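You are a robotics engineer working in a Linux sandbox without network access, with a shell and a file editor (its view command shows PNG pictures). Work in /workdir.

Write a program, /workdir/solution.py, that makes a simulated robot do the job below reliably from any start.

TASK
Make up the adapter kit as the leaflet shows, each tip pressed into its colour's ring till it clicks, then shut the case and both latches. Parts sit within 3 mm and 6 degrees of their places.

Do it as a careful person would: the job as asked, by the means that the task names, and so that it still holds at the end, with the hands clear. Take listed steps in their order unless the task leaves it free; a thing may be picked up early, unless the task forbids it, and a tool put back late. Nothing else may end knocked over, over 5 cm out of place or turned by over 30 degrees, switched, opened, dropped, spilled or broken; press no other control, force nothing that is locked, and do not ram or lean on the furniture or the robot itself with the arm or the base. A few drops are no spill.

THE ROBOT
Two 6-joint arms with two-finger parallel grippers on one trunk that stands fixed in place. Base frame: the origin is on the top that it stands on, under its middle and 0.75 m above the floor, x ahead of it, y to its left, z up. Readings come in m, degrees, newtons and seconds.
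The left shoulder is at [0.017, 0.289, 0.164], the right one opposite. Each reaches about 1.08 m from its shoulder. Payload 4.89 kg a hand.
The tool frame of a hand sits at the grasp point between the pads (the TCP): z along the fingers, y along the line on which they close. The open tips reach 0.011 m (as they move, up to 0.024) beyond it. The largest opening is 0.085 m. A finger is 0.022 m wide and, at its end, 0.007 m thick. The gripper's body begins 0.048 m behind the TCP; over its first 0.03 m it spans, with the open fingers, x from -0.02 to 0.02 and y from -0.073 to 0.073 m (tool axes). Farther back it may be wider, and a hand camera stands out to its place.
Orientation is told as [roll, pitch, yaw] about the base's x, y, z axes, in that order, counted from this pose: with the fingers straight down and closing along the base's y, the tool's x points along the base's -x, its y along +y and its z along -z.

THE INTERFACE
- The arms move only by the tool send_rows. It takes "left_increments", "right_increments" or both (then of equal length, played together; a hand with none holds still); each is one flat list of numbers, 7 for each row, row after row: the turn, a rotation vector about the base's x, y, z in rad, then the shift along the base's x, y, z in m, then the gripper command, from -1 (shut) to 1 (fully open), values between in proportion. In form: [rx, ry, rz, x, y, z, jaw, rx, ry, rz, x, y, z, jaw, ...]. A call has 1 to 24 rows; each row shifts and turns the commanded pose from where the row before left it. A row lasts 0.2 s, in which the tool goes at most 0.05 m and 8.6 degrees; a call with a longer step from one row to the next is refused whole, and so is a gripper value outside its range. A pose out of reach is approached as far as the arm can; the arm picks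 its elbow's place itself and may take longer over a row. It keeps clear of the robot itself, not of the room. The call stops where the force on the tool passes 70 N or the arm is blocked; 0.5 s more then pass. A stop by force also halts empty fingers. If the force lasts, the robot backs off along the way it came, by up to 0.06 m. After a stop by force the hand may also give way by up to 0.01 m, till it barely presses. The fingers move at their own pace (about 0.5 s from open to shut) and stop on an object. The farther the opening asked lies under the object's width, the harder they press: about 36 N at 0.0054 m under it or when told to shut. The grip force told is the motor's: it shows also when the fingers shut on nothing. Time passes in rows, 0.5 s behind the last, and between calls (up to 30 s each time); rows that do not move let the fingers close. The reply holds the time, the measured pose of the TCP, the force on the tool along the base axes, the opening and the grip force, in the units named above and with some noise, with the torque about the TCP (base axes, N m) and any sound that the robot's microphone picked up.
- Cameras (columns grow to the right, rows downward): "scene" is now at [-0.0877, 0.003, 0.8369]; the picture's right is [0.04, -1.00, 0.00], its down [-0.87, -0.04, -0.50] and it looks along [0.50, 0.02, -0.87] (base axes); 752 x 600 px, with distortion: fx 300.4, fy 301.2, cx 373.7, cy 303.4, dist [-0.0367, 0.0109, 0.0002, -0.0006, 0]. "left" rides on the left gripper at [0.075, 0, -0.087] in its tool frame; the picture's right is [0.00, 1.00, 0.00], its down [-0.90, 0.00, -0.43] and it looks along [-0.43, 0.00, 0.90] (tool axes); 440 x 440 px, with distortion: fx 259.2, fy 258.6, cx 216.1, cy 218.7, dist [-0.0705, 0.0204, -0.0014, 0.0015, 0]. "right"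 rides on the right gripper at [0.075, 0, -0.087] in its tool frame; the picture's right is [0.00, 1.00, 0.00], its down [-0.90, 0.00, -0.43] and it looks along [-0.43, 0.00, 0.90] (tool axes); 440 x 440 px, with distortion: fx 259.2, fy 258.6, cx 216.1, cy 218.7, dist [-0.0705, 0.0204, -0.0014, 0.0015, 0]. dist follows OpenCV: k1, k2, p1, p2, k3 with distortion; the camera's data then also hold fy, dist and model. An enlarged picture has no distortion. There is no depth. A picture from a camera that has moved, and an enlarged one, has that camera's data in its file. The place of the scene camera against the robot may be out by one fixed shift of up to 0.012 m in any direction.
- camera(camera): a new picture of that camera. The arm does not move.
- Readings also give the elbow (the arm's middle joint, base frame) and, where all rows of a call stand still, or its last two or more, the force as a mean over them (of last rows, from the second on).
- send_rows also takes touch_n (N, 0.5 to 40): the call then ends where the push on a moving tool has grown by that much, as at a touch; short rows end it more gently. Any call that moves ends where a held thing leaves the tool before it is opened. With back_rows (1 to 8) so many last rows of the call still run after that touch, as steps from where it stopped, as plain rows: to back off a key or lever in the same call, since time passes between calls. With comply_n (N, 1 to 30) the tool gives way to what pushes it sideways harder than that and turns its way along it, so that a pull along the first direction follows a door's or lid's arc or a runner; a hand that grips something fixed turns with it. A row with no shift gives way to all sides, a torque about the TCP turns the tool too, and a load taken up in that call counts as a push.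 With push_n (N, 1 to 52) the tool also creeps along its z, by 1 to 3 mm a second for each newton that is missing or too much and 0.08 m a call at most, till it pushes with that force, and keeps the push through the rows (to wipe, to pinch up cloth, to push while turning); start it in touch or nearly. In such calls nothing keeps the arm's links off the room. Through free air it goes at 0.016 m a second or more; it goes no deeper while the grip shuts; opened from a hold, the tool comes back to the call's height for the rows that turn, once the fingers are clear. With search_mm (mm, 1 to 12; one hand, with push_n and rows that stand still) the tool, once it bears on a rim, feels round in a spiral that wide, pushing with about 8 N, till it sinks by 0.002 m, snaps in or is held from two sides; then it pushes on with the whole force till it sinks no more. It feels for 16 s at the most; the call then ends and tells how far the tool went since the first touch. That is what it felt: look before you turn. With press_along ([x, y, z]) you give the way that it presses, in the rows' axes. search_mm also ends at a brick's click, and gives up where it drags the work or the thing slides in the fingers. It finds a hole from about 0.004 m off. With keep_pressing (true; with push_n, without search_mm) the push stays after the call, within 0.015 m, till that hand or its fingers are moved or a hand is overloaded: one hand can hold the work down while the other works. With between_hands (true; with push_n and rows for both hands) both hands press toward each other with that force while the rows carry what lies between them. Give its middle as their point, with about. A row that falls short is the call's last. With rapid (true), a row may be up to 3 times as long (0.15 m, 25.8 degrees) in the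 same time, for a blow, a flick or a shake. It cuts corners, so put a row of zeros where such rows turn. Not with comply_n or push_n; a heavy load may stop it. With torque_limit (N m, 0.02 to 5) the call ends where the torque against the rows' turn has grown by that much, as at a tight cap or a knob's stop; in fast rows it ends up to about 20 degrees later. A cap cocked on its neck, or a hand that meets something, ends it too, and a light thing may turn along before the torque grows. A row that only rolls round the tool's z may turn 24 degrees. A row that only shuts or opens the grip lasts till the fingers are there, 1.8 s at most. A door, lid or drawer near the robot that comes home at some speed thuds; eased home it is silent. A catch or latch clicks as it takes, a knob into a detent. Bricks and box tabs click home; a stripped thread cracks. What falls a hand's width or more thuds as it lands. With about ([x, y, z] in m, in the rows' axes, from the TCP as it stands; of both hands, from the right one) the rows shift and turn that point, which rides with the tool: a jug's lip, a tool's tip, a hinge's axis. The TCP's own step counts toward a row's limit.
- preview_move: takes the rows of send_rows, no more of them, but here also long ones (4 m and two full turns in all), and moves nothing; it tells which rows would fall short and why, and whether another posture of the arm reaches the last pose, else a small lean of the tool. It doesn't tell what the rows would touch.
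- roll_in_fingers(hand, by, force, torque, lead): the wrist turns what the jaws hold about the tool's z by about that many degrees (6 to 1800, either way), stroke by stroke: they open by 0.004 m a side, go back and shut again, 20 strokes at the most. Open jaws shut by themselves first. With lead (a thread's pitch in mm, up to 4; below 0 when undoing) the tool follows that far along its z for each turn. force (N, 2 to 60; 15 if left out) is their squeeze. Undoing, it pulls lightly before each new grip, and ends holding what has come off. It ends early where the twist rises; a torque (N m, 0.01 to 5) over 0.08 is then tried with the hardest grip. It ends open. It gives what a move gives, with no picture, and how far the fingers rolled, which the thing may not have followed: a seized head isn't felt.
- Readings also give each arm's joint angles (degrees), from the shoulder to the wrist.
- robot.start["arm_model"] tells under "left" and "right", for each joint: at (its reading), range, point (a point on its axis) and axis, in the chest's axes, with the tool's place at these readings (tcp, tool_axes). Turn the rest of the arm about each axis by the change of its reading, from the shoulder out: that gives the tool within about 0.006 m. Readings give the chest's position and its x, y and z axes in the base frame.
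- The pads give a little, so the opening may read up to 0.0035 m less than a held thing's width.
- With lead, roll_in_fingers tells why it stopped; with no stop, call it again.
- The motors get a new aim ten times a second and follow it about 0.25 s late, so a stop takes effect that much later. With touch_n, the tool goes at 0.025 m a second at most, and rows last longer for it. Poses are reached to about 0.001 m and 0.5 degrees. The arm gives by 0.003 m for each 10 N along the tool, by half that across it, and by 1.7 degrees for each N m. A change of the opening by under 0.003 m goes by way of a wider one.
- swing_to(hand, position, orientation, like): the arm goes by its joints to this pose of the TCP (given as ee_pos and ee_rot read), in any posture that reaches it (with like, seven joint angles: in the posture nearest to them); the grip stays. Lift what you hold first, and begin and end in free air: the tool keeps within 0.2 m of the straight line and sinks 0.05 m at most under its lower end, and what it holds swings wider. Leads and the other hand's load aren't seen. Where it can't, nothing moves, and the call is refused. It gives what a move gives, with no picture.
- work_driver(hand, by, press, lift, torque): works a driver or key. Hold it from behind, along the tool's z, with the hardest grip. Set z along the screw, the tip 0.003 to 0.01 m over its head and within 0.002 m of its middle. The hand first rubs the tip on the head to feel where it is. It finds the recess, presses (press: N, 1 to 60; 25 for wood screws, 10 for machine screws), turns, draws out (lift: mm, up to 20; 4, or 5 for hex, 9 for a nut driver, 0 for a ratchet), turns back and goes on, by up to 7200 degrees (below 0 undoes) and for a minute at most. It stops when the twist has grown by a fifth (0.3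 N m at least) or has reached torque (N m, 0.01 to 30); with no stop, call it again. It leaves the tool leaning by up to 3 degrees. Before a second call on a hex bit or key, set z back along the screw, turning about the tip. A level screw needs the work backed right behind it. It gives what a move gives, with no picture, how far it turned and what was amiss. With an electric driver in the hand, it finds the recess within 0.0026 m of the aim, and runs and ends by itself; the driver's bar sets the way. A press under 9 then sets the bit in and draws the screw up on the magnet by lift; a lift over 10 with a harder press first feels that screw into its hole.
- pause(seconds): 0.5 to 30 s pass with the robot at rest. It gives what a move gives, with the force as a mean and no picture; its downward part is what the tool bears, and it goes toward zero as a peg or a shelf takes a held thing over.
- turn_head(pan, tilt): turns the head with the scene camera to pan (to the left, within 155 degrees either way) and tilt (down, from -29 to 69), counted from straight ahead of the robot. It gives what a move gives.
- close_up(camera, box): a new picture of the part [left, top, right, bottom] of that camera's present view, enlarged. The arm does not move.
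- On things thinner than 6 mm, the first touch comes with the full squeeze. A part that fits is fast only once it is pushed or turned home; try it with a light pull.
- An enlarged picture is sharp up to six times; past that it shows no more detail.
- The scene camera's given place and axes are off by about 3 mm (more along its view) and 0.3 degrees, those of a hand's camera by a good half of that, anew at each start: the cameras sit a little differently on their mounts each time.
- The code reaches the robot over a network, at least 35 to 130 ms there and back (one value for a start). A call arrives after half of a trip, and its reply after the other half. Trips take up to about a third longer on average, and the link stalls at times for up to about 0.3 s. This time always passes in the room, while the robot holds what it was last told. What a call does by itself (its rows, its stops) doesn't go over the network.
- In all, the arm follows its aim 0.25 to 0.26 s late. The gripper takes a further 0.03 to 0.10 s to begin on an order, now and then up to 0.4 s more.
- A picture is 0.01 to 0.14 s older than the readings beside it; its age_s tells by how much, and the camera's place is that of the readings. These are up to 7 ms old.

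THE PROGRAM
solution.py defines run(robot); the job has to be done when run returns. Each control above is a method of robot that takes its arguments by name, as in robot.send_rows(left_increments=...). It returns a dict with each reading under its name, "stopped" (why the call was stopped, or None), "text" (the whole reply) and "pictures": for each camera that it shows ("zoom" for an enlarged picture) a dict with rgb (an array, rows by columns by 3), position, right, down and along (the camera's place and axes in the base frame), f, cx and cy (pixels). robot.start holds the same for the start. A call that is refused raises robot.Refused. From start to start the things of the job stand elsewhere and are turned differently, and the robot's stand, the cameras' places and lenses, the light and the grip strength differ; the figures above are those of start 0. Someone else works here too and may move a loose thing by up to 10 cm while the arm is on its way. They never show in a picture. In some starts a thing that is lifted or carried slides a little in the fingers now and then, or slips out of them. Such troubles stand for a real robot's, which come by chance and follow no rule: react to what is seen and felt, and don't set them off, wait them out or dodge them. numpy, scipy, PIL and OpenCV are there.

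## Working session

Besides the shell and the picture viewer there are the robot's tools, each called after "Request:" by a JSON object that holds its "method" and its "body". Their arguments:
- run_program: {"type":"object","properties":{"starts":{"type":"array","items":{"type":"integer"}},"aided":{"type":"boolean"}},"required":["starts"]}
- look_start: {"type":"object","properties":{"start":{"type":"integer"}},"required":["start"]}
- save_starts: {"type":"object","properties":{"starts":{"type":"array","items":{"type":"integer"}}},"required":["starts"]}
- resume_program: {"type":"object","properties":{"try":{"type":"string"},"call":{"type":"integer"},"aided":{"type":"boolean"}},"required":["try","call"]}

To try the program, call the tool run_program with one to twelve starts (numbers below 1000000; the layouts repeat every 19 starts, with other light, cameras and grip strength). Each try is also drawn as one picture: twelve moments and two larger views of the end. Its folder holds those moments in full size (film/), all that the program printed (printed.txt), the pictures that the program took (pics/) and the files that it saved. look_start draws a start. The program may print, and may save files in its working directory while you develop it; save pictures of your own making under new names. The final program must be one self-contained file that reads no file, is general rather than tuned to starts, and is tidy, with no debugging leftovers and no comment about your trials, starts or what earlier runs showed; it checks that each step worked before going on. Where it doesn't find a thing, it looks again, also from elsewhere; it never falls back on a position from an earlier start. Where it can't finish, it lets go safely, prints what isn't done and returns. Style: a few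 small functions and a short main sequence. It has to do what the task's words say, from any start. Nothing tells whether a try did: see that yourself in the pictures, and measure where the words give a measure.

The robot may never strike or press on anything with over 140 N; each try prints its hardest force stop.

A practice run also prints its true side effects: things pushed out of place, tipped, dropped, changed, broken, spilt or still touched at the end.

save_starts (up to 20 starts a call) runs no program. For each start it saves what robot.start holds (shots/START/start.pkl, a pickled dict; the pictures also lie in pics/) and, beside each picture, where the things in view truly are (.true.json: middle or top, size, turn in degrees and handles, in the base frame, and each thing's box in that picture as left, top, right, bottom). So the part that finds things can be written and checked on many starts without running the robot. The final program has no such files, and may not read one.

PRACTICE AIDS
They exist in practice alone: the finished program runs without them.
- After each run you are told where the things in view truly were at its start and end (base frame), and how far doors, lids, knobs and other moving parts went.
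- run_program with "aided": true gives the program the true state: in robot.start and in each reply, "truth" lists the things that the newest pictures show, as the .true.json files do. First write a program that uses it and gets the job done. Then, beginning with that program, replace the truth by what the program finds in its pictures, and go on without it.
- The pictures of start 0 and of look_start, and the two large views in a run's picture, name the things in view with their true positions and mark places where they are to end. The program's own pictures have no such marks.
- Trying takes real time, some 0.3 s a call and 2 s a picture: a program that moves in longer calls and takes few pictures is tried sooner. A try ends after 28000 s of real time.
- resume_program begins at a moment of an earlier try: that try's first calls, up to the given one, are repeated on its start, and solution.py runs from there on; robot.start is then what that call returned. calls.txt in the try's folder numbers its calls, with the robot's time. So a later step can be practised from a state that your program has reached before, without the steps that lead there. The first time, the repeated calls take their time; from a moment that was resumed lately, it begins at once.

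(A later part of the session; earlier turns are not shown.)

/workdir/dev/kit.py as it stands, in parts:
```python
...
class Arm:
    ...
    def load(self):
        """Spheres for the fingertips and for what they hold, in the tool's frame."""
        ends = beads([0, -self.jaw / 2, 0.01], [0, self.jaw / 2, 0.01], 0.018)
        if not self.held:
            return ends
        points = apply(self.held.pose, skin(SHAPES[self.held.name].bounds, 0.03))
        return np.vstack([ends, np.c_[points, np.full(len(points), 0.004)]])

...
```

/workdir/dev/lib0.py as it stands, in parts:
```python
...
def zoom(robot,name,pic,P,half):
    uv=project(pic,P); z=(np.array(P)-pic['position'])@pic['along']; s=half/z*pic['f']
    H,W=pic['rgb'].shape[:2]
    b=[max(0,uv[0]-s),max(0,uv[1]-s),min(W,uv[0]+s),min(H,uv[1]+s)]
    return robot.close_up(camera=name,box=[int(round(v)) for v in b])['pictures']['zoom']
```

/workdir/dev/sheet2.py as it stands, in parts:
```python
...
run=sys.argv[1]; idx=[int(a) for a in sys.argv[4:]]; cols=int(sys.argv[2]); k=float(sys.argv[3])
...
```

Request:
{"method": "run_program", "body": {"starts": [314,315,316,317,318,319,320,321,322,326,328,332]}}

```text
start 314: the program ran to its end; ended at 1022 s after 510 calls; force stops 0; side effects: none; picture: runs/046_start314/film.png
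truly, at the start (base frame, m): kit case middle [0.307, 0.114, 0.011], turned -88.0 degrees; white power brick middle [0.346, 0.375, 0.019], turned -89.0 degrees; tied white lead middle [0.277, 0.371, 0.016], turned -92.0 degrees; black car plug middle [0.431, 0.33, 0.012], turned 98.0 degrees; slant pin mains head middle [0.316, -0.283, 0.035], turned -22.0 degrees; round pin mains head middle [0.147, -0.134, 0.03], turned 73.0 degrees; flat pin mains head middle [0.221, -0.233, 0.034], turned -166.0 degrees; three pin mains head middle [0.262, -0.351, 0.021], turned -104.0 degrees; white barrel tip middle [0.315, -0.384, 0.006], turned -165.0 degrees; orange barrel tip middle [0.408, -0.216, 0.017], turned -11.0 degrees; red barrel tip middle [0.387, -0.066, 0.017], turned 64.0 degrees; pink barrel tip middle [0.376, -0.353, 0.017], turned 166.0 degrees; purple barrel tip middle [0.16, -0.231, 0.017], turned -113.0 degrees; blue barrel tip middle [0.161, 0.032, 0.017], turned 42.0 degrees; teal barrel tip middle [0.316, -0.347, 0.017], turned 29.0 degrees; green barrel tip middle [0.175, -0.031, 0.017], turned -39.0 degrees
truly, at the end (base frame, m): kit case middle [0.305, 0.115, 0.011], turned -87.0 degrees; white power brick middle [0.357, 0.185, 0.023], turned -87.0 degrees; black car plug middle [0.3, 0.015, 0.02], turned -87.0 degrees; orange barrel tip middle [0.241, 0.177, 0.026], turned 80.0 degrees; red barrel tip middle [0.242, 0.151, 0.026], turned 64.0 degrees
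the brick has slipped out of the fingers
the brick does not go in
the yellow has slipped out of the fingers
The kit is packed, shut and latched.

start 315: the program ran to its end; ended at 880 s after 432 calls; force stops 0; side effects: none; picture: runs/046_start315/film.png
truly, at the start (base frame, m): kit case middle [0.323, 0.059, 0.011], turned -96.0 degrees; white power brick middle [0.39, 0.334, 0.019], turned -106.0 degrees; tied white lead middle [0.323, 0.35, 0.016], turned -109.0 degrees; black car plug middle [0.245, 0.333, 0.016], turned 171.0 degrees; slant pin mains head middle [0.327, -0.268, 0.035], turned -111.0 degrees; round pin mains head middle [0.416, -0.181, 0.041], turned -139.0 degrees; flat pin mains head middle [0.377, -0.331, 0.034], turned -175.0 degrees; three pin mains head middle [0.244, -0.261, 0.037], turned -142.0 degrees; white barrel tip middle [0.215, -0.211, 0.006], turned 174.0 degrees; yellow barrel tip middle [0.444, -0.389, 0.017], turned 28.0 degrees; orange barrel tip middle [0.295, -0.119, 0.017], turned 78.0 degrees; pink barrel tip middle [0.225, -0.122, 0.017], turned 165.0 degrees; purple barrel tip middle [0.354, -0.402, 0.017], turned -46.0 degrees; blue barrel tip middle [0.451, -0.327, 0.006], turned 73.0 degrees; green barrel tip middle [0.347, -0.11, 0.006], turned 7.0 degrees; black barrel tip middle [0.453, -0.253, 0.017], turned -154.0 degrees
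truly, at the end (base frame, m): kit case middle [0.324, 0.059, 0.011], turned -96.0 degrees
The kit is packed, shut and latched.

start 316: the program ran to its end; ended at 1092 s after 497 calls; force stops 0; side effects: none; picture: runs/046_start316/film.png
truly, at the start (base frame, m): kit case middle [0.309, 0.117, 0.011], turned -91.0 degrees; white power brick middle [0.329, 0.402, 0.019], turned -82.0 degrees; tied white lead middle [0.261, 0.39, 0.016], turned -85.0 degrees; black car plug middle [0.181, 0.366, 0.016], turned 103.0 degrees; slant pin mains head middle [0.237, -0.063, 0.019], turned -2.0 degrees; round pin mains head middle [0.408, -0.229, 0.033], turned -133.0 degrees; flat pin mains head middle [0.202, -0.161, 0.034], turned -118.0 degrees; three pin mains head middle [0.265, -0.341, 0.029], turned 51.0 degrees; white barrel tip middle [0.397, -0.396, 0.006], turned 20.0 degrees; yellow barrel tip middle [0.304, -0.071, 0.017], turned -105.0 degrees; orange barrel tip middle [0.178, 0.148, 0.017], turned 78.0 degrees; pink barrel tip middle [0.389, -0.331, 0.017], turned 77.0 degrees; purple barrel tip middle [0.156, -0.141, 0.017], turned -31.0 degrees; blue barrel tip middle [0.154, -0.195, 0.017], turned -12.0 degrees; teal barrel tip middle [0.157, -0.261, 0.017], turned 127.0 degrees; green barrel tip middle [0.355, -0.326, 0.017], turned 73.0 degrees
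truly, at the end (base frame, m): kit case middle [0.307, 0.12, 0.011], turned -91.0 degrees; round pin mains head middle [0.298, 0.232, 0.033], turned 89.0 degrees; yellow barrel tip middle [0.246, 0.212, 0.026], turned -104.0 degrees
the UK has moved
The kit is packed, shut and latched.

start 317: the program ran to its end; ended at 1118 s after 475 calls; force stops 0; side effects: none; picture: runs/046_start317/film.png
truly, at the start (base frame, m): kit case middle [0.284, 0.104, 0.011], turned -87.0 degrees; white power brick middle [0.333, 0.376, 0.019], turned -86.0 degrees; tied white lead middle [0.218, 0.405, 0.016], turned 65.0 degrees; black car plug middle [0.419, 0.306, 0.012], turned 60.0 degrees; slant pin mains head middle [0.326, -0.297, 0.035], turned -149.0 degrees; round pin mains head middle [0.406, -0.102, 0.033], turned 31.0 degrees; flat pin mains head middle [0.248, -0.231, 0.034], turned -107.0 degrees; three pin mains head middle [0.271, -0.122, 0.037], turned -175.0 degrees; yellow barrel tip middle [0.152, -0.201, 0.017], turned -131.0 degrees; red barrel tip middle [0.403, -0.247, 0.017], turned 87.0 degrees; purple barrel tip middle [0.409, -0.324, 0.017], turned 178.0 degrees; blue barrel tip middle [0.153, -0.082, 0.017], turned -161.0 degrees; teal barrel tip middle [0.355, -0.384, 0.017], turned 18.0 degrees; green barrel tip middle [0.412, -0.157, 0.017], turned 42.0 degrees; black barrel tip middle [0.311, -0.369, 0.017], turned -125.0 degrees; kit case lid middle [0.45, 0.113, 0.109], turned to 108.0 degrees (shut 0.0, open 108.0)
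truly, at the end (base frame, m): kit case middle [0.282, 0.105, 0.011], turned -86.0 degrees; slant pin mains head middle [0.276, 0.066, 0.027], turned -86.0 degrees; round pin mains head middle [0.265, 0.215, 0.033], turned -86.0 degrees; flat pin mains head middle [0.272, 0.115, 0.026], turned -86.0 degrees; three pin mains head middle [0.269, 0.165, 0.029], turned -86.0 degrees; red barrel tip middle [0.219, 0.14, 0.026], turned -3.0 degrees; purple barrel tip middle [0.222, 0.088, 0.026], turned -98.0 degrees; teal barrel tip middle [0.225, 0.036, 0.026], turned 125.0 degrees; green barrel tip middle [0.227, 0.01, 0.026], turned 124.0 degrees; black barrel tip middle [0.229, -0.016, 0.026], turned 78.0 degrees
truly, parts that move: kit case lid turns from 0 (shut) to 108 (open) degrees: 108 at the start, 108 to 108 on the way, 108 at the end; right orange latch turns from 0 (shut) to 80 (open) degrees: 80 at the start, 80 to 80 on the way, 80 at the end; left orange latch turns from 0 (shut) to 80 (open) degrees: 80 at the start, 80 to 80 on the way, 80 at the end
the brick has slipped out of the fingers
no place to look from
The kit is packed, shut and latched.

start 318: the program ran to its end; ended at 1159 s after 293 calls; force stops 0; side effects: none; picture: runs/046_start318/film.png
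truly, at the start (base frame, m): kit case middle [0.305, 0.1, 0.011], turned -90.0 degrees; white power brick middle [0.358, 0.404, 0.019], turned -89.0 degrees; tied white lead middle [0.289, 0.4, 0.016], turned -92.0 degrees; black car plug middle [0.206, 0.283, 0.012], turned -11.0 degrees; slant pin mains head middle [0.256, -0.108, 0.035], turned -131.0 degrees; flat pin mains head middle [0.332, -0.304, 0.034], turned -75.0 degrees; three pin mains head middle [0.409, -0.219, 0.027], turned 178.0 degrees; white barrel tip middle [0.264, -0.331, 0.006], turned -43.0 degrees; yellow barrel tip middle [0.195, -0.07, 0.017], turned -114.0 degrees; orange barrel tip middle [0.158, -0.254, 0.017], turned 170.0 degrees; red barrel tip middle [0.217, -0.331, 0.017], turned 45.0 degrees; pink barrel tip middle [0.245, -0.411, 0.017], turned 89.0 degrees; purple barrel tip middle [0.394, -0.302, 0.017], turned 37.0 degrees; blue barrel tip middle [0.205, -0.12, 0.023], turned -90.0 degrees; teal barrel tip middle [0.154, -0.057, 0.017], turned 100.0 degrees; green barrel tip middle [0.158, -0.021, 0.017], turned 154.0 degrees
truly, at the end (base frame, m): 
the brick has slipped out of the fingers
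the fingers did not get hold of the brick
the fingers did not get hold of the brick
the brick has moved
the fingers did not get hold of the brick
the fingers did not get hold of the brick
the fingers did not get hold of the brick
the fingers did not get hold of the brick
a step of the leaflet cannot be finished
Not done: brick, UK, EU, US, AU, car plug, pink, red, orange, yellow, white, black, green, teal, blue, purple, lid, first latch, second latch

start 319: the program ran to its end; ended at 787 s after 396 calls; force stops 0; side effects: none; picture: runs/046_start319/film.png
truly, at the start (base frame, m): kit case middle [0.305, 0.1, 0.011], turned -90.0 degrees; white power brick middle [0.355, 0.402, 0.019], turned -104.0 degrees; tied white lead middle [0.272, 0.398, 0.016], turned 76.0 degrees; slant pin mains head middle [0.164, -0.046, 0.019], turned -16.0 degrees; round pin mains head middle [0.247, -0.222, 0.041], turned -106.0 degrees; flat pin mains head middle [0.324, -0.119, 0.034], turned -162.0 degrees; three pin mains head middle [0.251, -0.37, 0.021], turned 31.0 degrees; white barrel tip middle [0.205, -0.162, 0.023], turned -90.0 degrees; yellow barrel tip middle [0.385, -0.074, 0.017], turned 170.0 degrees; orange barrel tip middle [0.158, -0.196, 0.017], turned -18.0 degrees; red barrel tip middle [0.152, -0.141, 0.017], turned 65.0 degrees; pink barrel tip middle [0.155, 0.045, 0.017], turned -144.0 degrees; teal barrel tip middle [0.24, -0.066, 0.017], turned -97.0 degrees; green barrel tip middle [0.355, -0.349, 0.017], turned -41.0 degrees; black barrel tip middle [0.41, -0.196, 0.006], turned 86.0 degrees; gashed adapter box lid middle [0.586, 0.149, 0.048], turned to -0.0 degrees (shut 0.0, open 170.0)
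truly, at the end (base frame, m): kit case middle [0.305, 0.1, 0.011], turned -90.0 degrees
truly, parts that move: gashed adapter box lid turns from 0 (shut) to 170 (open) degrees: -0 at the start, -0 to -0 on the way, -0 at the end; kit case lid turns from 0 (shut) to 108 (open) degrees: 108 at the start, 108 to 108 on the way, 108 at the end; left orange latch turns from 0 (shut) to 80 (open) degrees: 80 at the start, 80 to 80 on the way, 80 at the end; right orange latch turns from 0 (shut) to 80 (open) degrees: 80 at the start, 80 to 80 on the way, 80 at the end
The kit is packed, shut and latched.

start 320: the program ran to its end; ended at 959 s after 462 calls; force stops 0; side effects: none; picture: runs/046_start320/film.png
truly, at the start (base frame, m): kit case middle [0.305, 0.1, 0.011], turned -90.0 degrees; white power brick middle [0.423, 0.433, 0.015], turned -92.0 degrees; tied white lead middle [0.266, 0.386, 0.016], turned -95.0 degrees; black car plug middle [0.207, 0.398, 0.016], turned -90.0 degrees; slant pin mains head middle [0.408, -0.193, 0.019], turned -88.0 degrees; round pin mains head middle [0.297, -0.296, 0.041], turned -93.0 degrees; three pin mains head middle [0.266, -0.13, 0.037], turned -80.0 degrees; white barrel tip middle [0.151, -0.257, 0.006], turned -83.0 degrees; yellow barrel tip middle [0.323, -0.406, 0.017], turned -106.0 degrees; orange barrel tip middle [0.409, -0.123, 0.017], turned -163.0 degrees; red barrel tip middle [0.156, -0.188, 0.017], turned 17.0 degrees; pink barrel tip middle [0.22, -0.068, 0.006], turned -4.0 degrees; purple barrel tip middle [0.375, -0.339, 0.017], turned -170.0 degrees; blue barrel tip middle [0.35, -0.074, 0.017], turned 140.0 degrees; teal barrel tip middle [0.252, -0.41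, 0.017], turned -121.0 degrees; green barrel tip middle [0.306, -0.358, 0.017], turned -77.0 degrees
truly, at the end (base frame, m): kit case middle [0.304, 0.101, 0.011], turned -89.0 degrees; slant pin mains head middle [0.295, 0.062, 0.027], turned -89.0 degrees; three pin mains head middle [0.294, 0.161, 0.029], turned -89.0 degrees; orange barrel tip middle [0.242, 0.165, 0.026], turned -27.0 degrees; blue barrel tip middle [0.243, 0.061, 0.026], turned 140.0 degrees
The kit is packed, shut and latched.

start 321: the program ran to its end; ended at 748 s after 378 calls; force stops 0; side effects: none; picture: runs/046_start321/film.png
truly, at the start (base frame, m): kit case middle [0.355, 0.05, 0.011], turned -90.0 degrees; white power brick middle [0.401, 0.369, 0.019], turned -74.0 degrees; tied white lead middle [0.298, 0.338, 0.016], turned 61.0 degrees; black car plug middle [0.219, 0.423, 0.012], turned -163.0 degrees; slant pin mains head middle [0.451, -0.146, 0.028], turned 37.0 degrees; round pin mains head middle [0.414, -0.298, 0.041], turned 137.0 degrees; flat pin mains head middle [0.25, -0.395, 0.018], turned -73.0 degrees; three pin mains head middle [0.331, -0.239, 0.037], turned -95.0 degrees; white barrel tip middle [0.255, -0.212, 0.023], turned -142.0 degrees; yellow barrel tip middle [0.45, -0.354, 0.017], turned -95.0 degrees; orange barrel tip middle [0.363, -0.464, 0.017], turned -55.0 degrees; red barrel tip middle [0.308, -0.383, 0.017], turned 124.0 degrees; purple barrel tip middle [0.356, -0.115, 0.017], turned -7.0 degrees; blue barrel tip middle [0.224, 0.023, 0.017], turned -155.0 degrees; teal barrel tip middle [0.206, -0.176, 0.017], turned -70.0 degrees; green barrel tip middle [0.486, -0.317, 0.017], turned 156.0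 degrees
truly, at the end (base frame, m): kit case middle [0.352, 0.048, 0.011], turned -90.0 degrees; slant pin mains head middle [0.342, 0.009, 0.027], turned -90.0 degrees; round pin mains head middle [0.342, 0.16, 0.033], turned 90.0 degrees; three pin mains head middle [0.342, 0.109, 0.029], turned -90.0 degrees; yellow barrel tip middle [0.29, 0.139, 0.026], turned -5.0 degrees; purple barrel tip middle [0.29, 0.035, 0.026], turned -8.0 degrees; green barrel tip middle [0.291, -0.043, 0.026], turned -110.0 degrees
The kit is packed, shut and latched.

start 322: the program ran to its end; ended at 845 s after 429 calls; force stops 0; side effects: none; picture: runs/046_start322/film.png
truly, at the start (base frame, m): kit case middle [0.355, 0.1, 0.011], turned -90.0 degrees; white power brick middle [0.429, 0.402, 0.019], turned -78.0 degrees; black car plug middle [0.281, 0.356, 0.016], turned -88.0 degrees; slant pin mains head middle [0.458, -0.214, 0.024], turned -90.0 degrees; round pin mains head middle [0.296, -0.195, 0.041], turned -60.0 degrees; flat pin mains head middle [0.243, -0.345, 0.018], turned -106.0 degrees; three pin mains head middle [0.351, -0.29, 0.037], turned 80.0 degrees; white barrel tip middle [0.271, -0.411, 0.006], turned 109.0 degrees; yellow barrel tip middle [0.388, -0.068, 0.017], turned -46.0 degrees; orange barrel tip middle [0.311, -0.078, 0.017], turned 0.0 degrees; red barrel tip middle [0.374, -0.341, 0.017], turned 123.0 degrees; pink barrel tip middle [0.341, -0.064, 0.006], turned -3.0 degrees; purple barrel tip middle [0.227, -0.037, 0.017], turned -24.0 degrees; blue barrel tip middle [0.215, -0.227, 0.017], turned -83.0 degrees; teal barrel tip middle [0.208, -0.159, 0.006], turned 79.0 degrees; green barrel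 tip middle [0.328, -0.369, 0.017], turned 109.0 degrees
truly, at the end (base frame, m): kit case middle [0.352, 0.102, 0.011], turned -90.0 degrees; slant pin mains head middle [0.342, 0.064, 0.027], turned -90.0 degrees; round pin mains head middle [0.343, 0.212, 0.033], turned -90.0 degrees; three pin mains head middle [0.343, 0.164, 0.029], turned -90.0 degrees; yellow barrel tip middle [0.291, 0.193, 0.026], turned -48.0 degrees; orange barrel tip middle [0.291, 0.167, 0.026], turned -151.0 degrees; pink barrel tip middle [0.29, 0.115, 0.026], turned -35.0 degrees
The kit is packed, shut and latched.

start 326: the program ran to its end; ended at 808 s after 399 calls; force stops 0; side effects: none; picture: runs/046_start326/film.png
truly, at the start (base frame, m): kit case middle [0.367, 0.067, 0.011], turned 85.0 degrees; white power brick middle [0.416, 0.36, 0.019], turned -96.0 degrees; tied white lead middle [0.347, 0.364, 0.016], turned -99.0 degrees; black car plug middle [0.257, 0.339, 0.016], turned 87.0 degrees; slant pin mains head middle [0.416, -0.242, 0.035], turned 2.0 degrees; round pin mains head middle [0.428, -0.415, 0.025], turned -65.0 degrees; flat pin mains head middle [0.199, -0.228, 0.026], turned 34.0 degrees; three pin mains head middle [0.403, -0.138, 0.037], turned 164.0 degrees; white barrel tip middle [0.205, -0.284, 0.006], turned -82.0 degrees; yellow barrel tip middle [0.46, -0.278, 0.017], turned -162.0 degrees; orange barrel tip middle [0.213, -0.343, 0.017], turned 122.0 degrees; red barrel tip middle [0.214, -0.115, 0.017], turned 126.0 degrees; pink barrel tip middle [0.315, -0.416, 0.017], turned 122.0 degrees; purple barrel tip middle [0.309, -0.29, 0.023], turned 40.0 degrees; blue barrel tip middle [0.321, -0.467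, 0.017], turned -56.0 degrees; teal barrel tip middle [0.229, -0.419, 0.017], turned 24.0 degrees
truly, at the end (base frame, m): kit case middle [0.363, 0.067, 0.011], turned 85.0 degrees; slant pin mains head middle [0.376, 0.104, 0.027], turned 84.0 degrees; three pin mains head middle [0.366, 0.006, 0.029], turned 85.0 degrees; yellow barrel tip middle [0.415, -0.029, 0.026], turned -84.0 degrees
The kit is packed, shut and latched.

start 328: the program ran to its end; ended at 1027 s after 442 calls; force stops 0; side effects: none; picture: runs/046_start328/film.png
truly, at the start (base frame, m): kit case middle [0.354, 0.07, 0.011], turned -87.0 degrees; white power brick middle [0.35, 0.315, 0.019], turned 63.0 degrees; tied white lead middle [0.206, 0.434, 0.012], turned -85.0 degrees; black car plug middle [0.271, 0.347, 0.016], turned -92.0 degrees; slant pin mains head middle [0.311, -0.175, 0.035], turned -27.0 degrees; flat pin mains head middle [0.368, -0.338, 0.034], turned 52.0 degrees; white barrel tip middle [0.254, -0.123, 0.006], turned -73.0 degrees; yellow barrel tip middle [0.454, -0.179, 0.017], turned -166.0 degrees; orange barrel tip middle [0.215, -0.189, 0.017], turned -172.0 degrees; red barrel tip middle [0.202, -0.148, 0.017], turned -151.0 degrees; pink barrel tip middle [0.45, -0.337, 0.017], turned -7.0 degrees; purple barrel tip middle [0.345, -0.418, 0.017], turned 28.0 degrees; blue barrel tip middle [0.225, -0.116, 0.017], turned -157.0 degrees; teal barrel tip middle [0.297, -0.412, 0.017], turned 45.0 degrees; green barrel tip middle [0.446, -0.47, 0.017], turned -42.0 degrees; black barrel tip middle [0.353, -0.122, 0.017], turned 153.0 degrees
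truly, at the end (base frame, m): kit case middle [0.355, 0.07, 0.011], turned -87.0 degrees; white power brick middle [0.407, 0.14, 0.023], turned -87.0 degrees; slant pin mains head middle [0.347, 0.031, 0.027], turned -87.0 degrees; yellow barrel tip middle [0.289, 0.158, 0.026], turned -87.0 degrees; pink barrel tip middle [0.293, 0.08, 0.026], turned -5.0 degrees; black barrel tip middle [0.299, -0.05, 0.026], turned 157.0 degrees
The kit is packed, shut and latched.

start 332: the program ran to its end; ended at 1432 s after 525 calls; force stops 0; side effects: none; picture: runs/046_start332/film.png
truly, at the start (base frame, m): kit case middle [0.275, 0.067, 0.011], turned 165.0 degrees; white power brick middle [0.425, 0.309, 0.019], turned -88.0 degrees; tied white lead middle [0.356, 0.304, 0.016], turned -91.0 degrees; black car plug middle [0.27, 0.336, 0.016], turned 93.0 degrees; slant pin mains head middle [0.451, -0.211, 0.028], turned -69.0 degrees; round pin mains head middle [0.383, -0.178, 0.041], turned -89.0 degrees; flat pin mains head middle [0.307, -0.409, 0.018], turned 131.0 degrees; three pin mains head middle [0.395, -0.391, 0.021], turned -154.0 degrees; white barrel tip middle [0.454, -0.375, 0.006], turned 179.0 degrees; yellow barrel tip middle [0.43, -0.443, 0.017], turned -159.0 degrees; orange barrel tip middle [0.425, -0.106, 0.017], turned 118.0 degrees; red barrel tip middle [0.465, -0.054, 0.017], turned 119.0 degrees; purple barrel tip middle [0.21, -0.22, 0.017], turned -146.0 degrees; blue barrel tip middle [0.201, -0.19, 0.017], turned -77.0 degrees; teal barrel tip middle [0.205, -0.27, 0.017], turned -123.0 degrees; green barrel tip middle [0.395, -0.11, 0.006], turned 176.0 degrees
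truly, at the end (base frame, m): kit case middle [0.256, 0.071, 0.011], turned 166.0 degrees; white power brick middle [0.309, 0.0, 0.023], turned 166.0 degrees; tied white lead middle [0.175, 0.034, 0.02], turned 166.0 degrees; slant pin mains head middle [0.221, 0.09, 0.027], turned 166.0 degrees; round pin mains head middle [0.366, 0.053, 0.033], turned 166.0 degrees; orange barrel tip middle [0.334, 0.114, 0.026], turned 101.0 degrees; red barrel tip middle [0.309, 0.121, 0.026], turned 106.0 degrees; green barrel tip middle [0.183, 0.153, 0.026], turned -118.0 degrees
The kit is packed, shut and latched.
```

```bash
cd /workdir/dev; cp -r src src_0230; cp ../solution.py solution_run046.py; cmp ../solution.py ../runs/046_start318/solution.py && echo same
python3 - <<'E'
import cv2,glob,numpy as np
ims=[]
for d in sorted(glob.glob('/workdir/runs/046_start*')):
    f=sorted(glob.glob(d+'/pics/*_zoom.png'))[-1]
    im=cv2.imread(f).astype('float32'); im=np.clip(im*110/im.mean(),0,255).astype('uint8')
    im=cv2.resize(im,(400,330),interpolation=cv2.INTER_AREA); cv2.putText(im,d[-3:],(4,22),0,0.8,(0,0,255),2); ims.append(im)
cv2.imwrite('/workdir/out/o.png',np.vstack([np.hstack(ims[k:k+4]) for k in (0,4,8)]))
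E
```

```text
same
```

View /workdir/out/o.png

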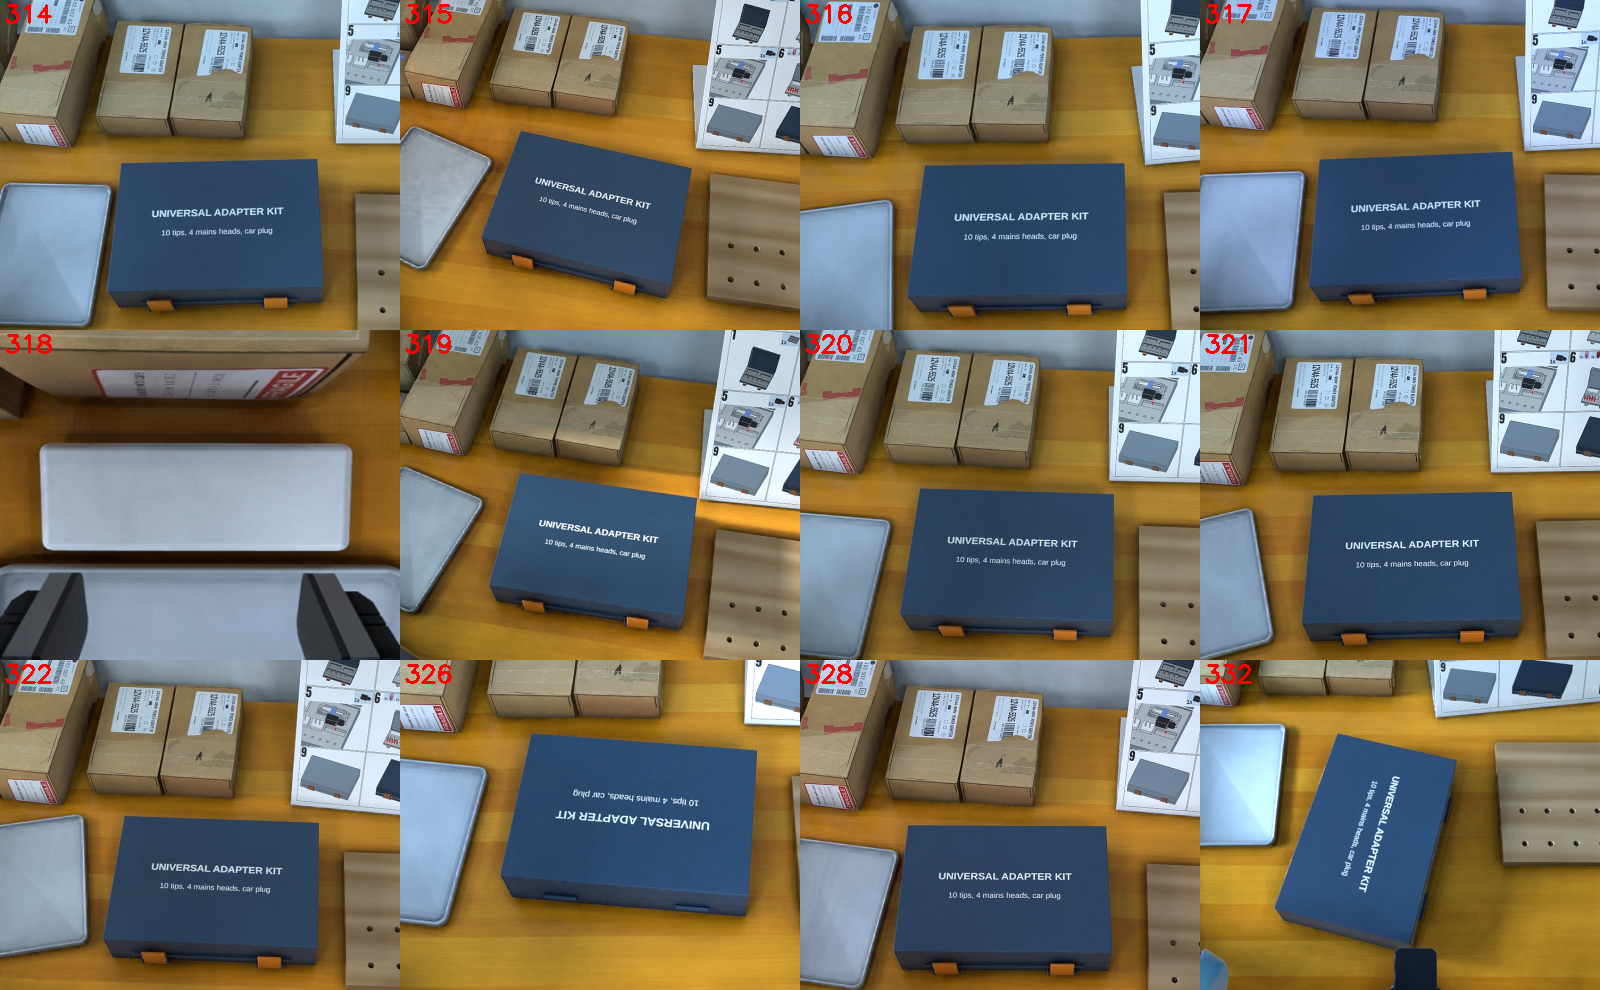

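View /workdir/runs/046_start318/film.png

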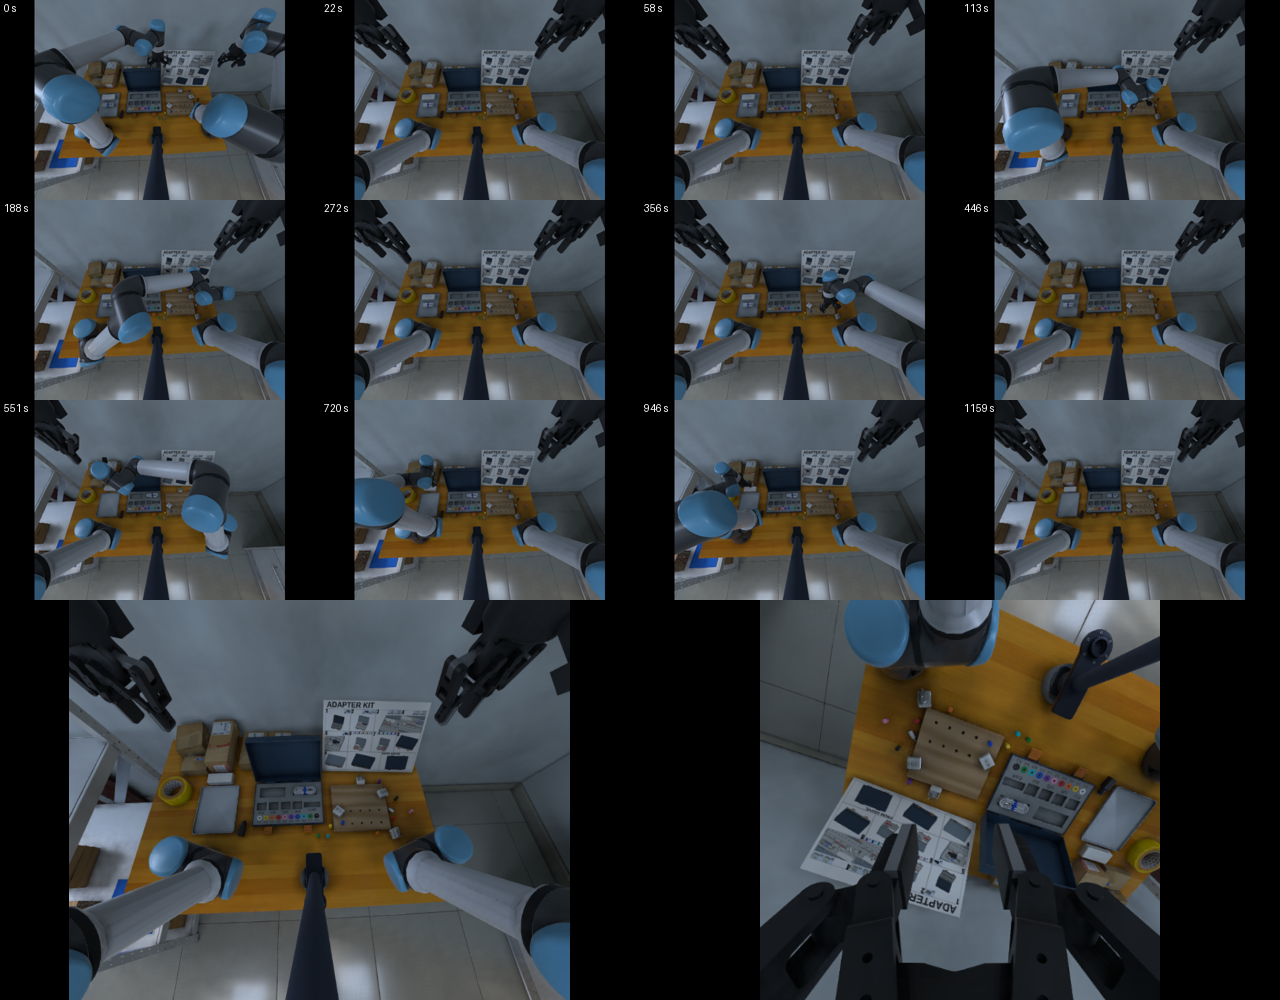

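```bash
cd /workdir/dev; python3 - <<'E'
import json,glob,subprocess
ids=[]
for f in sorted(glob.glob('/workdir/runs/046_start318/pics/*zoom.json')):
    d=json.load(open(f)); n=int(f.split('/')[-1][:3])
    if d['position'][2]<0.7 and d['position'][1]>0.2 and n>150: ids.append(n)
print(ids)
subprocess.run(['python3','sheet2.py','046_start318','7','0.5']+[str(i) for i in ids[:35]])
E
sed -n '/^def guesses/,$p' src/34_find.py | head -170
```

```text
[155, 172, 189, 192, 194, 200, 205, 211, 214, 218, 220, 223, 231, 235, 239, 241, 243, 245, 248, 251, 253, 260, 262, 264, 267, 269, 272, 278, 280, 282, 284, 288, 290, 292, 294, 296, 298, 306, 308, 310, 312, 314, 317, 323, 325, 328, 330, 332]
def guesses(shape, views, masks, spots, turns, covers):
    """Poses around these spots, in these turns, at which the shape's outline suits the views; the best ones first."""
    pitch, scores, poses = np.linalg.norm(np.ptp(shape.points, axis=0)) / 40, [], []
    small = [rims(view, mask, view.pixel_size(spots[0]) / pitch) for view, mask in zip(views, masks)]
    grid = np.mgrid[-0.024:0.024:pitch, -0.024:0.024:pitch, 0.004:0.056:pitch].reshape(3, -1).T
    for near in spots:
        places = grid[np.hypot(*grid.T[:2]) < 0.024] + near * [1, 1, 0]
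        close = [b for b in covers if distances(near[None], [b])[0] < 0.04]
        places = places[distances(places, close + [BOTTOM]) > -3 * MM]
        for rotation, *each in zip(turns, *[votes(shape, *pair, near, turns, places) for pair in zip(views, small)]):
            total = sum(each)
            scores.append(total.max())
            poses.append(shift(*places[total.argmax()]) @ rotation)
    order = np.argsort(scores)[::-1][:200]
    scores, poses = np.array(scores)[order], np.array(poses)[order]
    crowd = np.tril(np.linalg.norm(poses[:, None, :3, 3] - poses[:, :3, 3], axis=2) < 6 * pitch).sum(1)
    return list(poses[np.argsort(-scores * 0.99 ** crowd)])


def rests(name):
    """The turns in which a part may be met, as far as its outline tells them apart."""
    if name not in (*TIPS, *HEADS):
        return [turn("z", yaw) for yaw in range(0, 360 if name == "car plug" else 180, 5)]
    leans = [turn("z", way) @ turn("y", tilt) for tilt in range(0, 91, 15)
             for way in np.linspace(0, 360, int(24 * np.sin(np.radians(tilt))) + 1, endpoint=False)]
    return [lean @ turn("z", spin) for lean in leans for spin in range(0, 90, 13 if name in HEADS else 90)]


def paint_of(name):
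    return name if name in TIPS else "black" if name == "car plug" else "white"


def filled(shape, pose, view, image):
    """The mean of the image over the shape's body."""
    inside = silhouette(view, [apply(pose, shape.pieces[0])])
    return image[inside].sum() / (inside.sum() + 1)


def rate(name, pose, views, covers):
    """How well the views bear out that this part is at this pose, from 0 to 1."""
    shape, hits = SHAPES[name], np.zeros((2, 2))
    for view in views:
        points, normals, owners = outline(shape, pose, view, 0.5 * MM, covers)
        if len(points):
            size = view.pixel_size(pose[:3, 3])
            offsets, clear = nearest_edges(view, view.project(apply(pose, points)), normals, max(0.7 * MM / size, 2))
            found = clear * np.exp(-(offsets * size / (0.45 * MM)) ** 2)
            hits += [[found[part].sum(), part.sum()] for part in (owners == 0, owners > 0)]
    edges = hits[:, 0] / (hits[:, 1] + 30)
    colour = np.mean([filled(shape, pose, view, likeness(view, paint_of(name))) for view in views])
    return edges[:len(shape.pieces)].mean() * min(colour / 0.35, 1)


def credible(name, pose, boxes):
    """How far one can believe in a part at this pose, from 0 to 1: it rests on something and passes through nothing."""
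    points, boxes = apply(pose, SHAPES[name].points), list(boxes) + [BOTTOM]
    gaps = separations(np.vstack([points, (points + pose[:3, 3]) / 2]), boxes).min(1) / MM
    solid = [half[:2].min() < 0.05 for _, half in boxes]  # the wide ones have pockets and holes
    sunk = ramp(distances(pose[None, :3, 3], boxes)[0] / MM, -2, 1) if name in TIPS else 1
    return (ramp(gaps.min(), 8, 4) * ramp(gaps[-1], -4, -1.5) * ramp(gaps[solid].min(initial=0), -8, -4)) * sunk


def flats(shape, pose, within, boxes):
    """Poses near the given one in which the shape lies flat on the table, or on or in one of the boxes."""
    floors = [(frame[2, 3] + half[2], (abs(apply(inverse(frame), pose[:3, 3])) - half)[:2].max())
              for frame, half in boxes if half[:2].min() > 0.05 and frame[2, 2] > 0.99]
    tops = [top for top, outside in floors if outside < 0.008] + [0] * all(outside > -0.008 for _, outside in floors)
    levels = np.array(tops + [top - 11 * MM for top in tops if top > 0.017])
    axis = np.abs(pose[2, :3]).argmax()
    up = np.sign(pose[2, axis]) * pose[:3, axis]
    if np.ptp(shape.points[:, 0]) < 15 * MM and axis != 2:  # a tip lies on any side
        up = np.array([0, 0, 1]) - pose[2, 2] * pose[:3, 2]
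    axle, angle = np.cross(up, [0, 0, 1]) + 1e-12, angle_between(up, [0, 0, 1])
    pose = changed(pose, np.r_[0, 0, 0, axle / np.linalg.norm(axle) * np.radians(angle)])
    rises = levels - apply(pose, shape.points)[:, 2].min()
    return [shift(z=rise) @ pose for rise in rises if abs(rise) < within * MM and angle < 3 * within]


Fit = collections.namedtuple("Fit", "score name pose spread")


def best(fits, count):
    return sorted(fits, key=lambda f: -f.score)[:count]


def recognise(names, views, near, covers=(), wide=False):
    """The best fit to two or more views of one of these like parts near this pose, and its lead over other readings."""
    name = names[0]
    shape, masks = HEAD_BODY if name in HEADS else SHAPES[name], [likeness(view, paint_of(name)) for view in views]

    def attempt(name, start, spread, reaches=(3, 2, 1.3, 0.8)):
        pose, shares = refine(SHAPES.get(name, shape), start, views, spread, reaches, covers)
        score = rate(name, pose, views, covers) * credible(name, pose, covers) if name else np.mean(shares)
        return Fit(score * (1.1 if spread is FLAT else 1), name, pose, spread)

    def variants(starts):
        if name not in HEADS:
            ends = [np.eye(4)] + [turn("y", 180)] * (name in TIPS)
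            return [attempt(name, pose @ T, spread, (4, 3, 2, 1.3, 0.8)) for pose, spread in starts for T in ends]
        bodies = best([attempt(None, *start, (4, 3, 2, 1.3, 0.8)) for start in starts], 3)
        turns = [turn("x", flip) @ turn("z", spin) for flip in (0, 180) for spin in (0, 90, 180, 270)]
        return [attempt(head, body.pose @ T, body.spread) for body in bodies for T in turns for head in names
                if (head in ("UK", "AU") or T[:2, 0].sum() > 0)
                and apply(body.pose @ T, SHAPES[head].points)[:, 2].min() > -6 * MM]

    spots = near[:3, 3] + np.vstack([np.zeros(3), np.c_[circle(0.04, count=6), np.zeros(6)]])[:7 if wide else 1]
    guessed = [near] + guesses(shape, views, masks, spots, rests(name), covers)
    level = [near] + [pose for pose in guessed[1:] if abs(pose[2, :3]).max() > 0.99]
    fits, chance = [], np.random.default_rng(len(views))
    jolts = np.repeat([np.ptp(shape.points, axis=0).max() / 30, 0.07], 3)
    for k in range(3):
        fits += variants([(pose, FREE) for pose in guessed[7 * k:7 * k + 7]]
                         + [(flat, FLAT) for pose in level[3 * k:3 * k + 3] for flat in flats(shape, pose, 7, covers)])
        for _ in range(3):
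            fits += [attempt(f.name, changed(f.pose, chance.normal(size=6) * np.minimum(f.spread, jolts)), f.spread)
                     for f in best(fits, 3)]
        if not 0.2 < best(fits + [Fit(0, name, near, FREE)], 1)[0].score / TYPICAL[kind(name)] < 0.88:
            break
    for f in best(fits, 1):
        lying = [attempt(f.name, flat, FLAT, (2, 1.3, 0.8, 0.6)) for flat in flats(SHAPES[f.name], f.pose, 2.5, covers)]
        fits += [g._replace(score=max(g.score, f.score + 0.001)) for g in best(lying, 1) if g.score > 0.75 * f.score]
    top, *others = best(fits + [Fit(0, name, near, FREE)] * 2, len(fits) + 2)
    rivals = [f.score for f in others if f.name != top.name or misfit(top.name, f.pose, top.pose)[1] > 45]
    return top, top.score - max(rivals, default=0)
```

View /workdir/out/o.png

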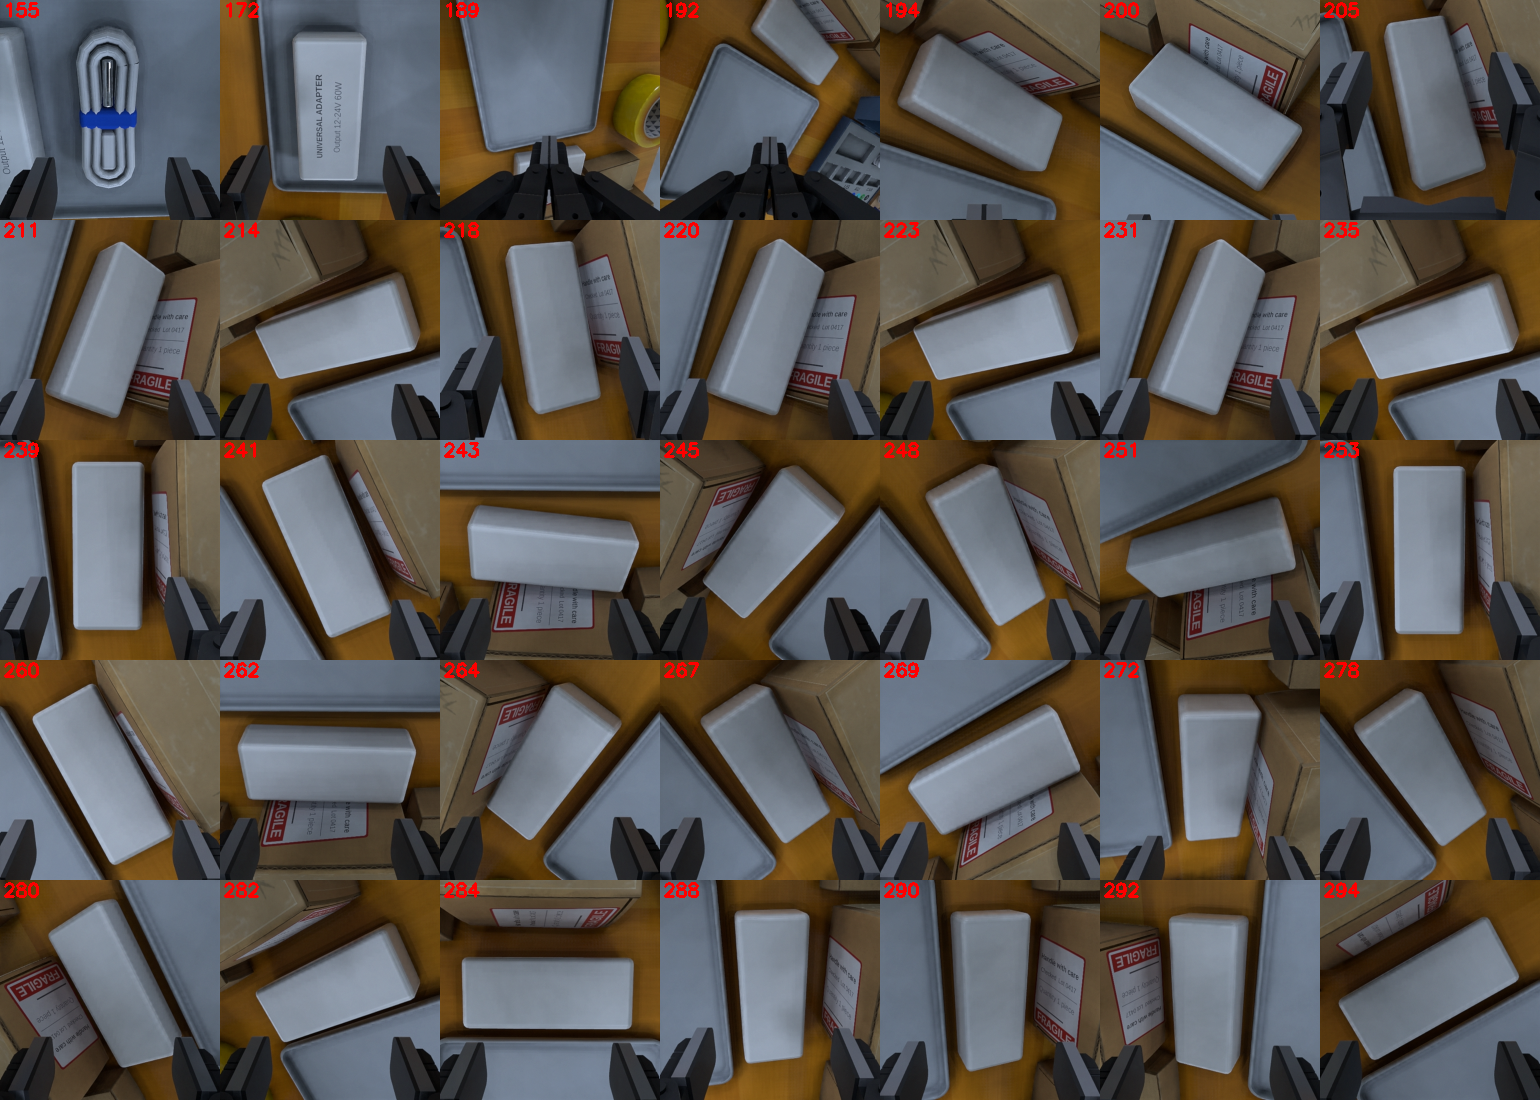

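```bash
cd /workdir/dev; export OMP_NUM_THREADS=1; python3 - <<'E'
import cv2,glob,json,numpy as np
def load(f,size,txt):
    im=cv2.imread(f).astype('float32'); im=np.clip(im*110/im.mean(),0,255).astype('uint8')
    im=cv2.resize(im,size,interpolation=cv2.INTER_AREA); cv2.putText(im,txt,(4,20),0,0.6,(0,0,255),2); return im
ims=[]
for d in sorted(glob.glob('/workdir/runs/046_start*')):
    if d.endswith('318'): continue
    fs=[f for f in sorted(glob.glob(d+'/pics/*_zoom.png')) if json.load(open(f.replace('.png','.json')))['position'][2]<0.7]
    wide=[f for f in fs if json.load(open(f.replace('.png','.json')))['f']<420]
    ims.append(load(wide[-1],(400,400),d[-3:]+' '+wide[-1][-12:-9]))
ims.append(np.zeros_like(ims[0]))
cv2.imwrite('/workdir/out/o.png',np.vstack([np.hstack(ims[k:k+4]) for k in (0,4,8)]))
rows=[]
for s in (314,317):
    fs=[f for f in sorted(glob.glob(f'/workdir/runs/046_start{s}/pics/*_zoom.png')) if json.load(open(f.replace('.png','.json')))['position'][2]<0.7]
    wide=[f for f in fs if json.load(open(f.replace('.png','.json')))['f']<420][-15:]
    rows+=[load(f,(300,300),f'{s} '+f[-12:-9]) for f in wide[:10]]
cv2.imwrite('/workdir/out/o2.png',np.vstack([np.hstack(rows[k:k+5]) for k in range(0,20,5)]))
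E
```

```text
(no output)
```

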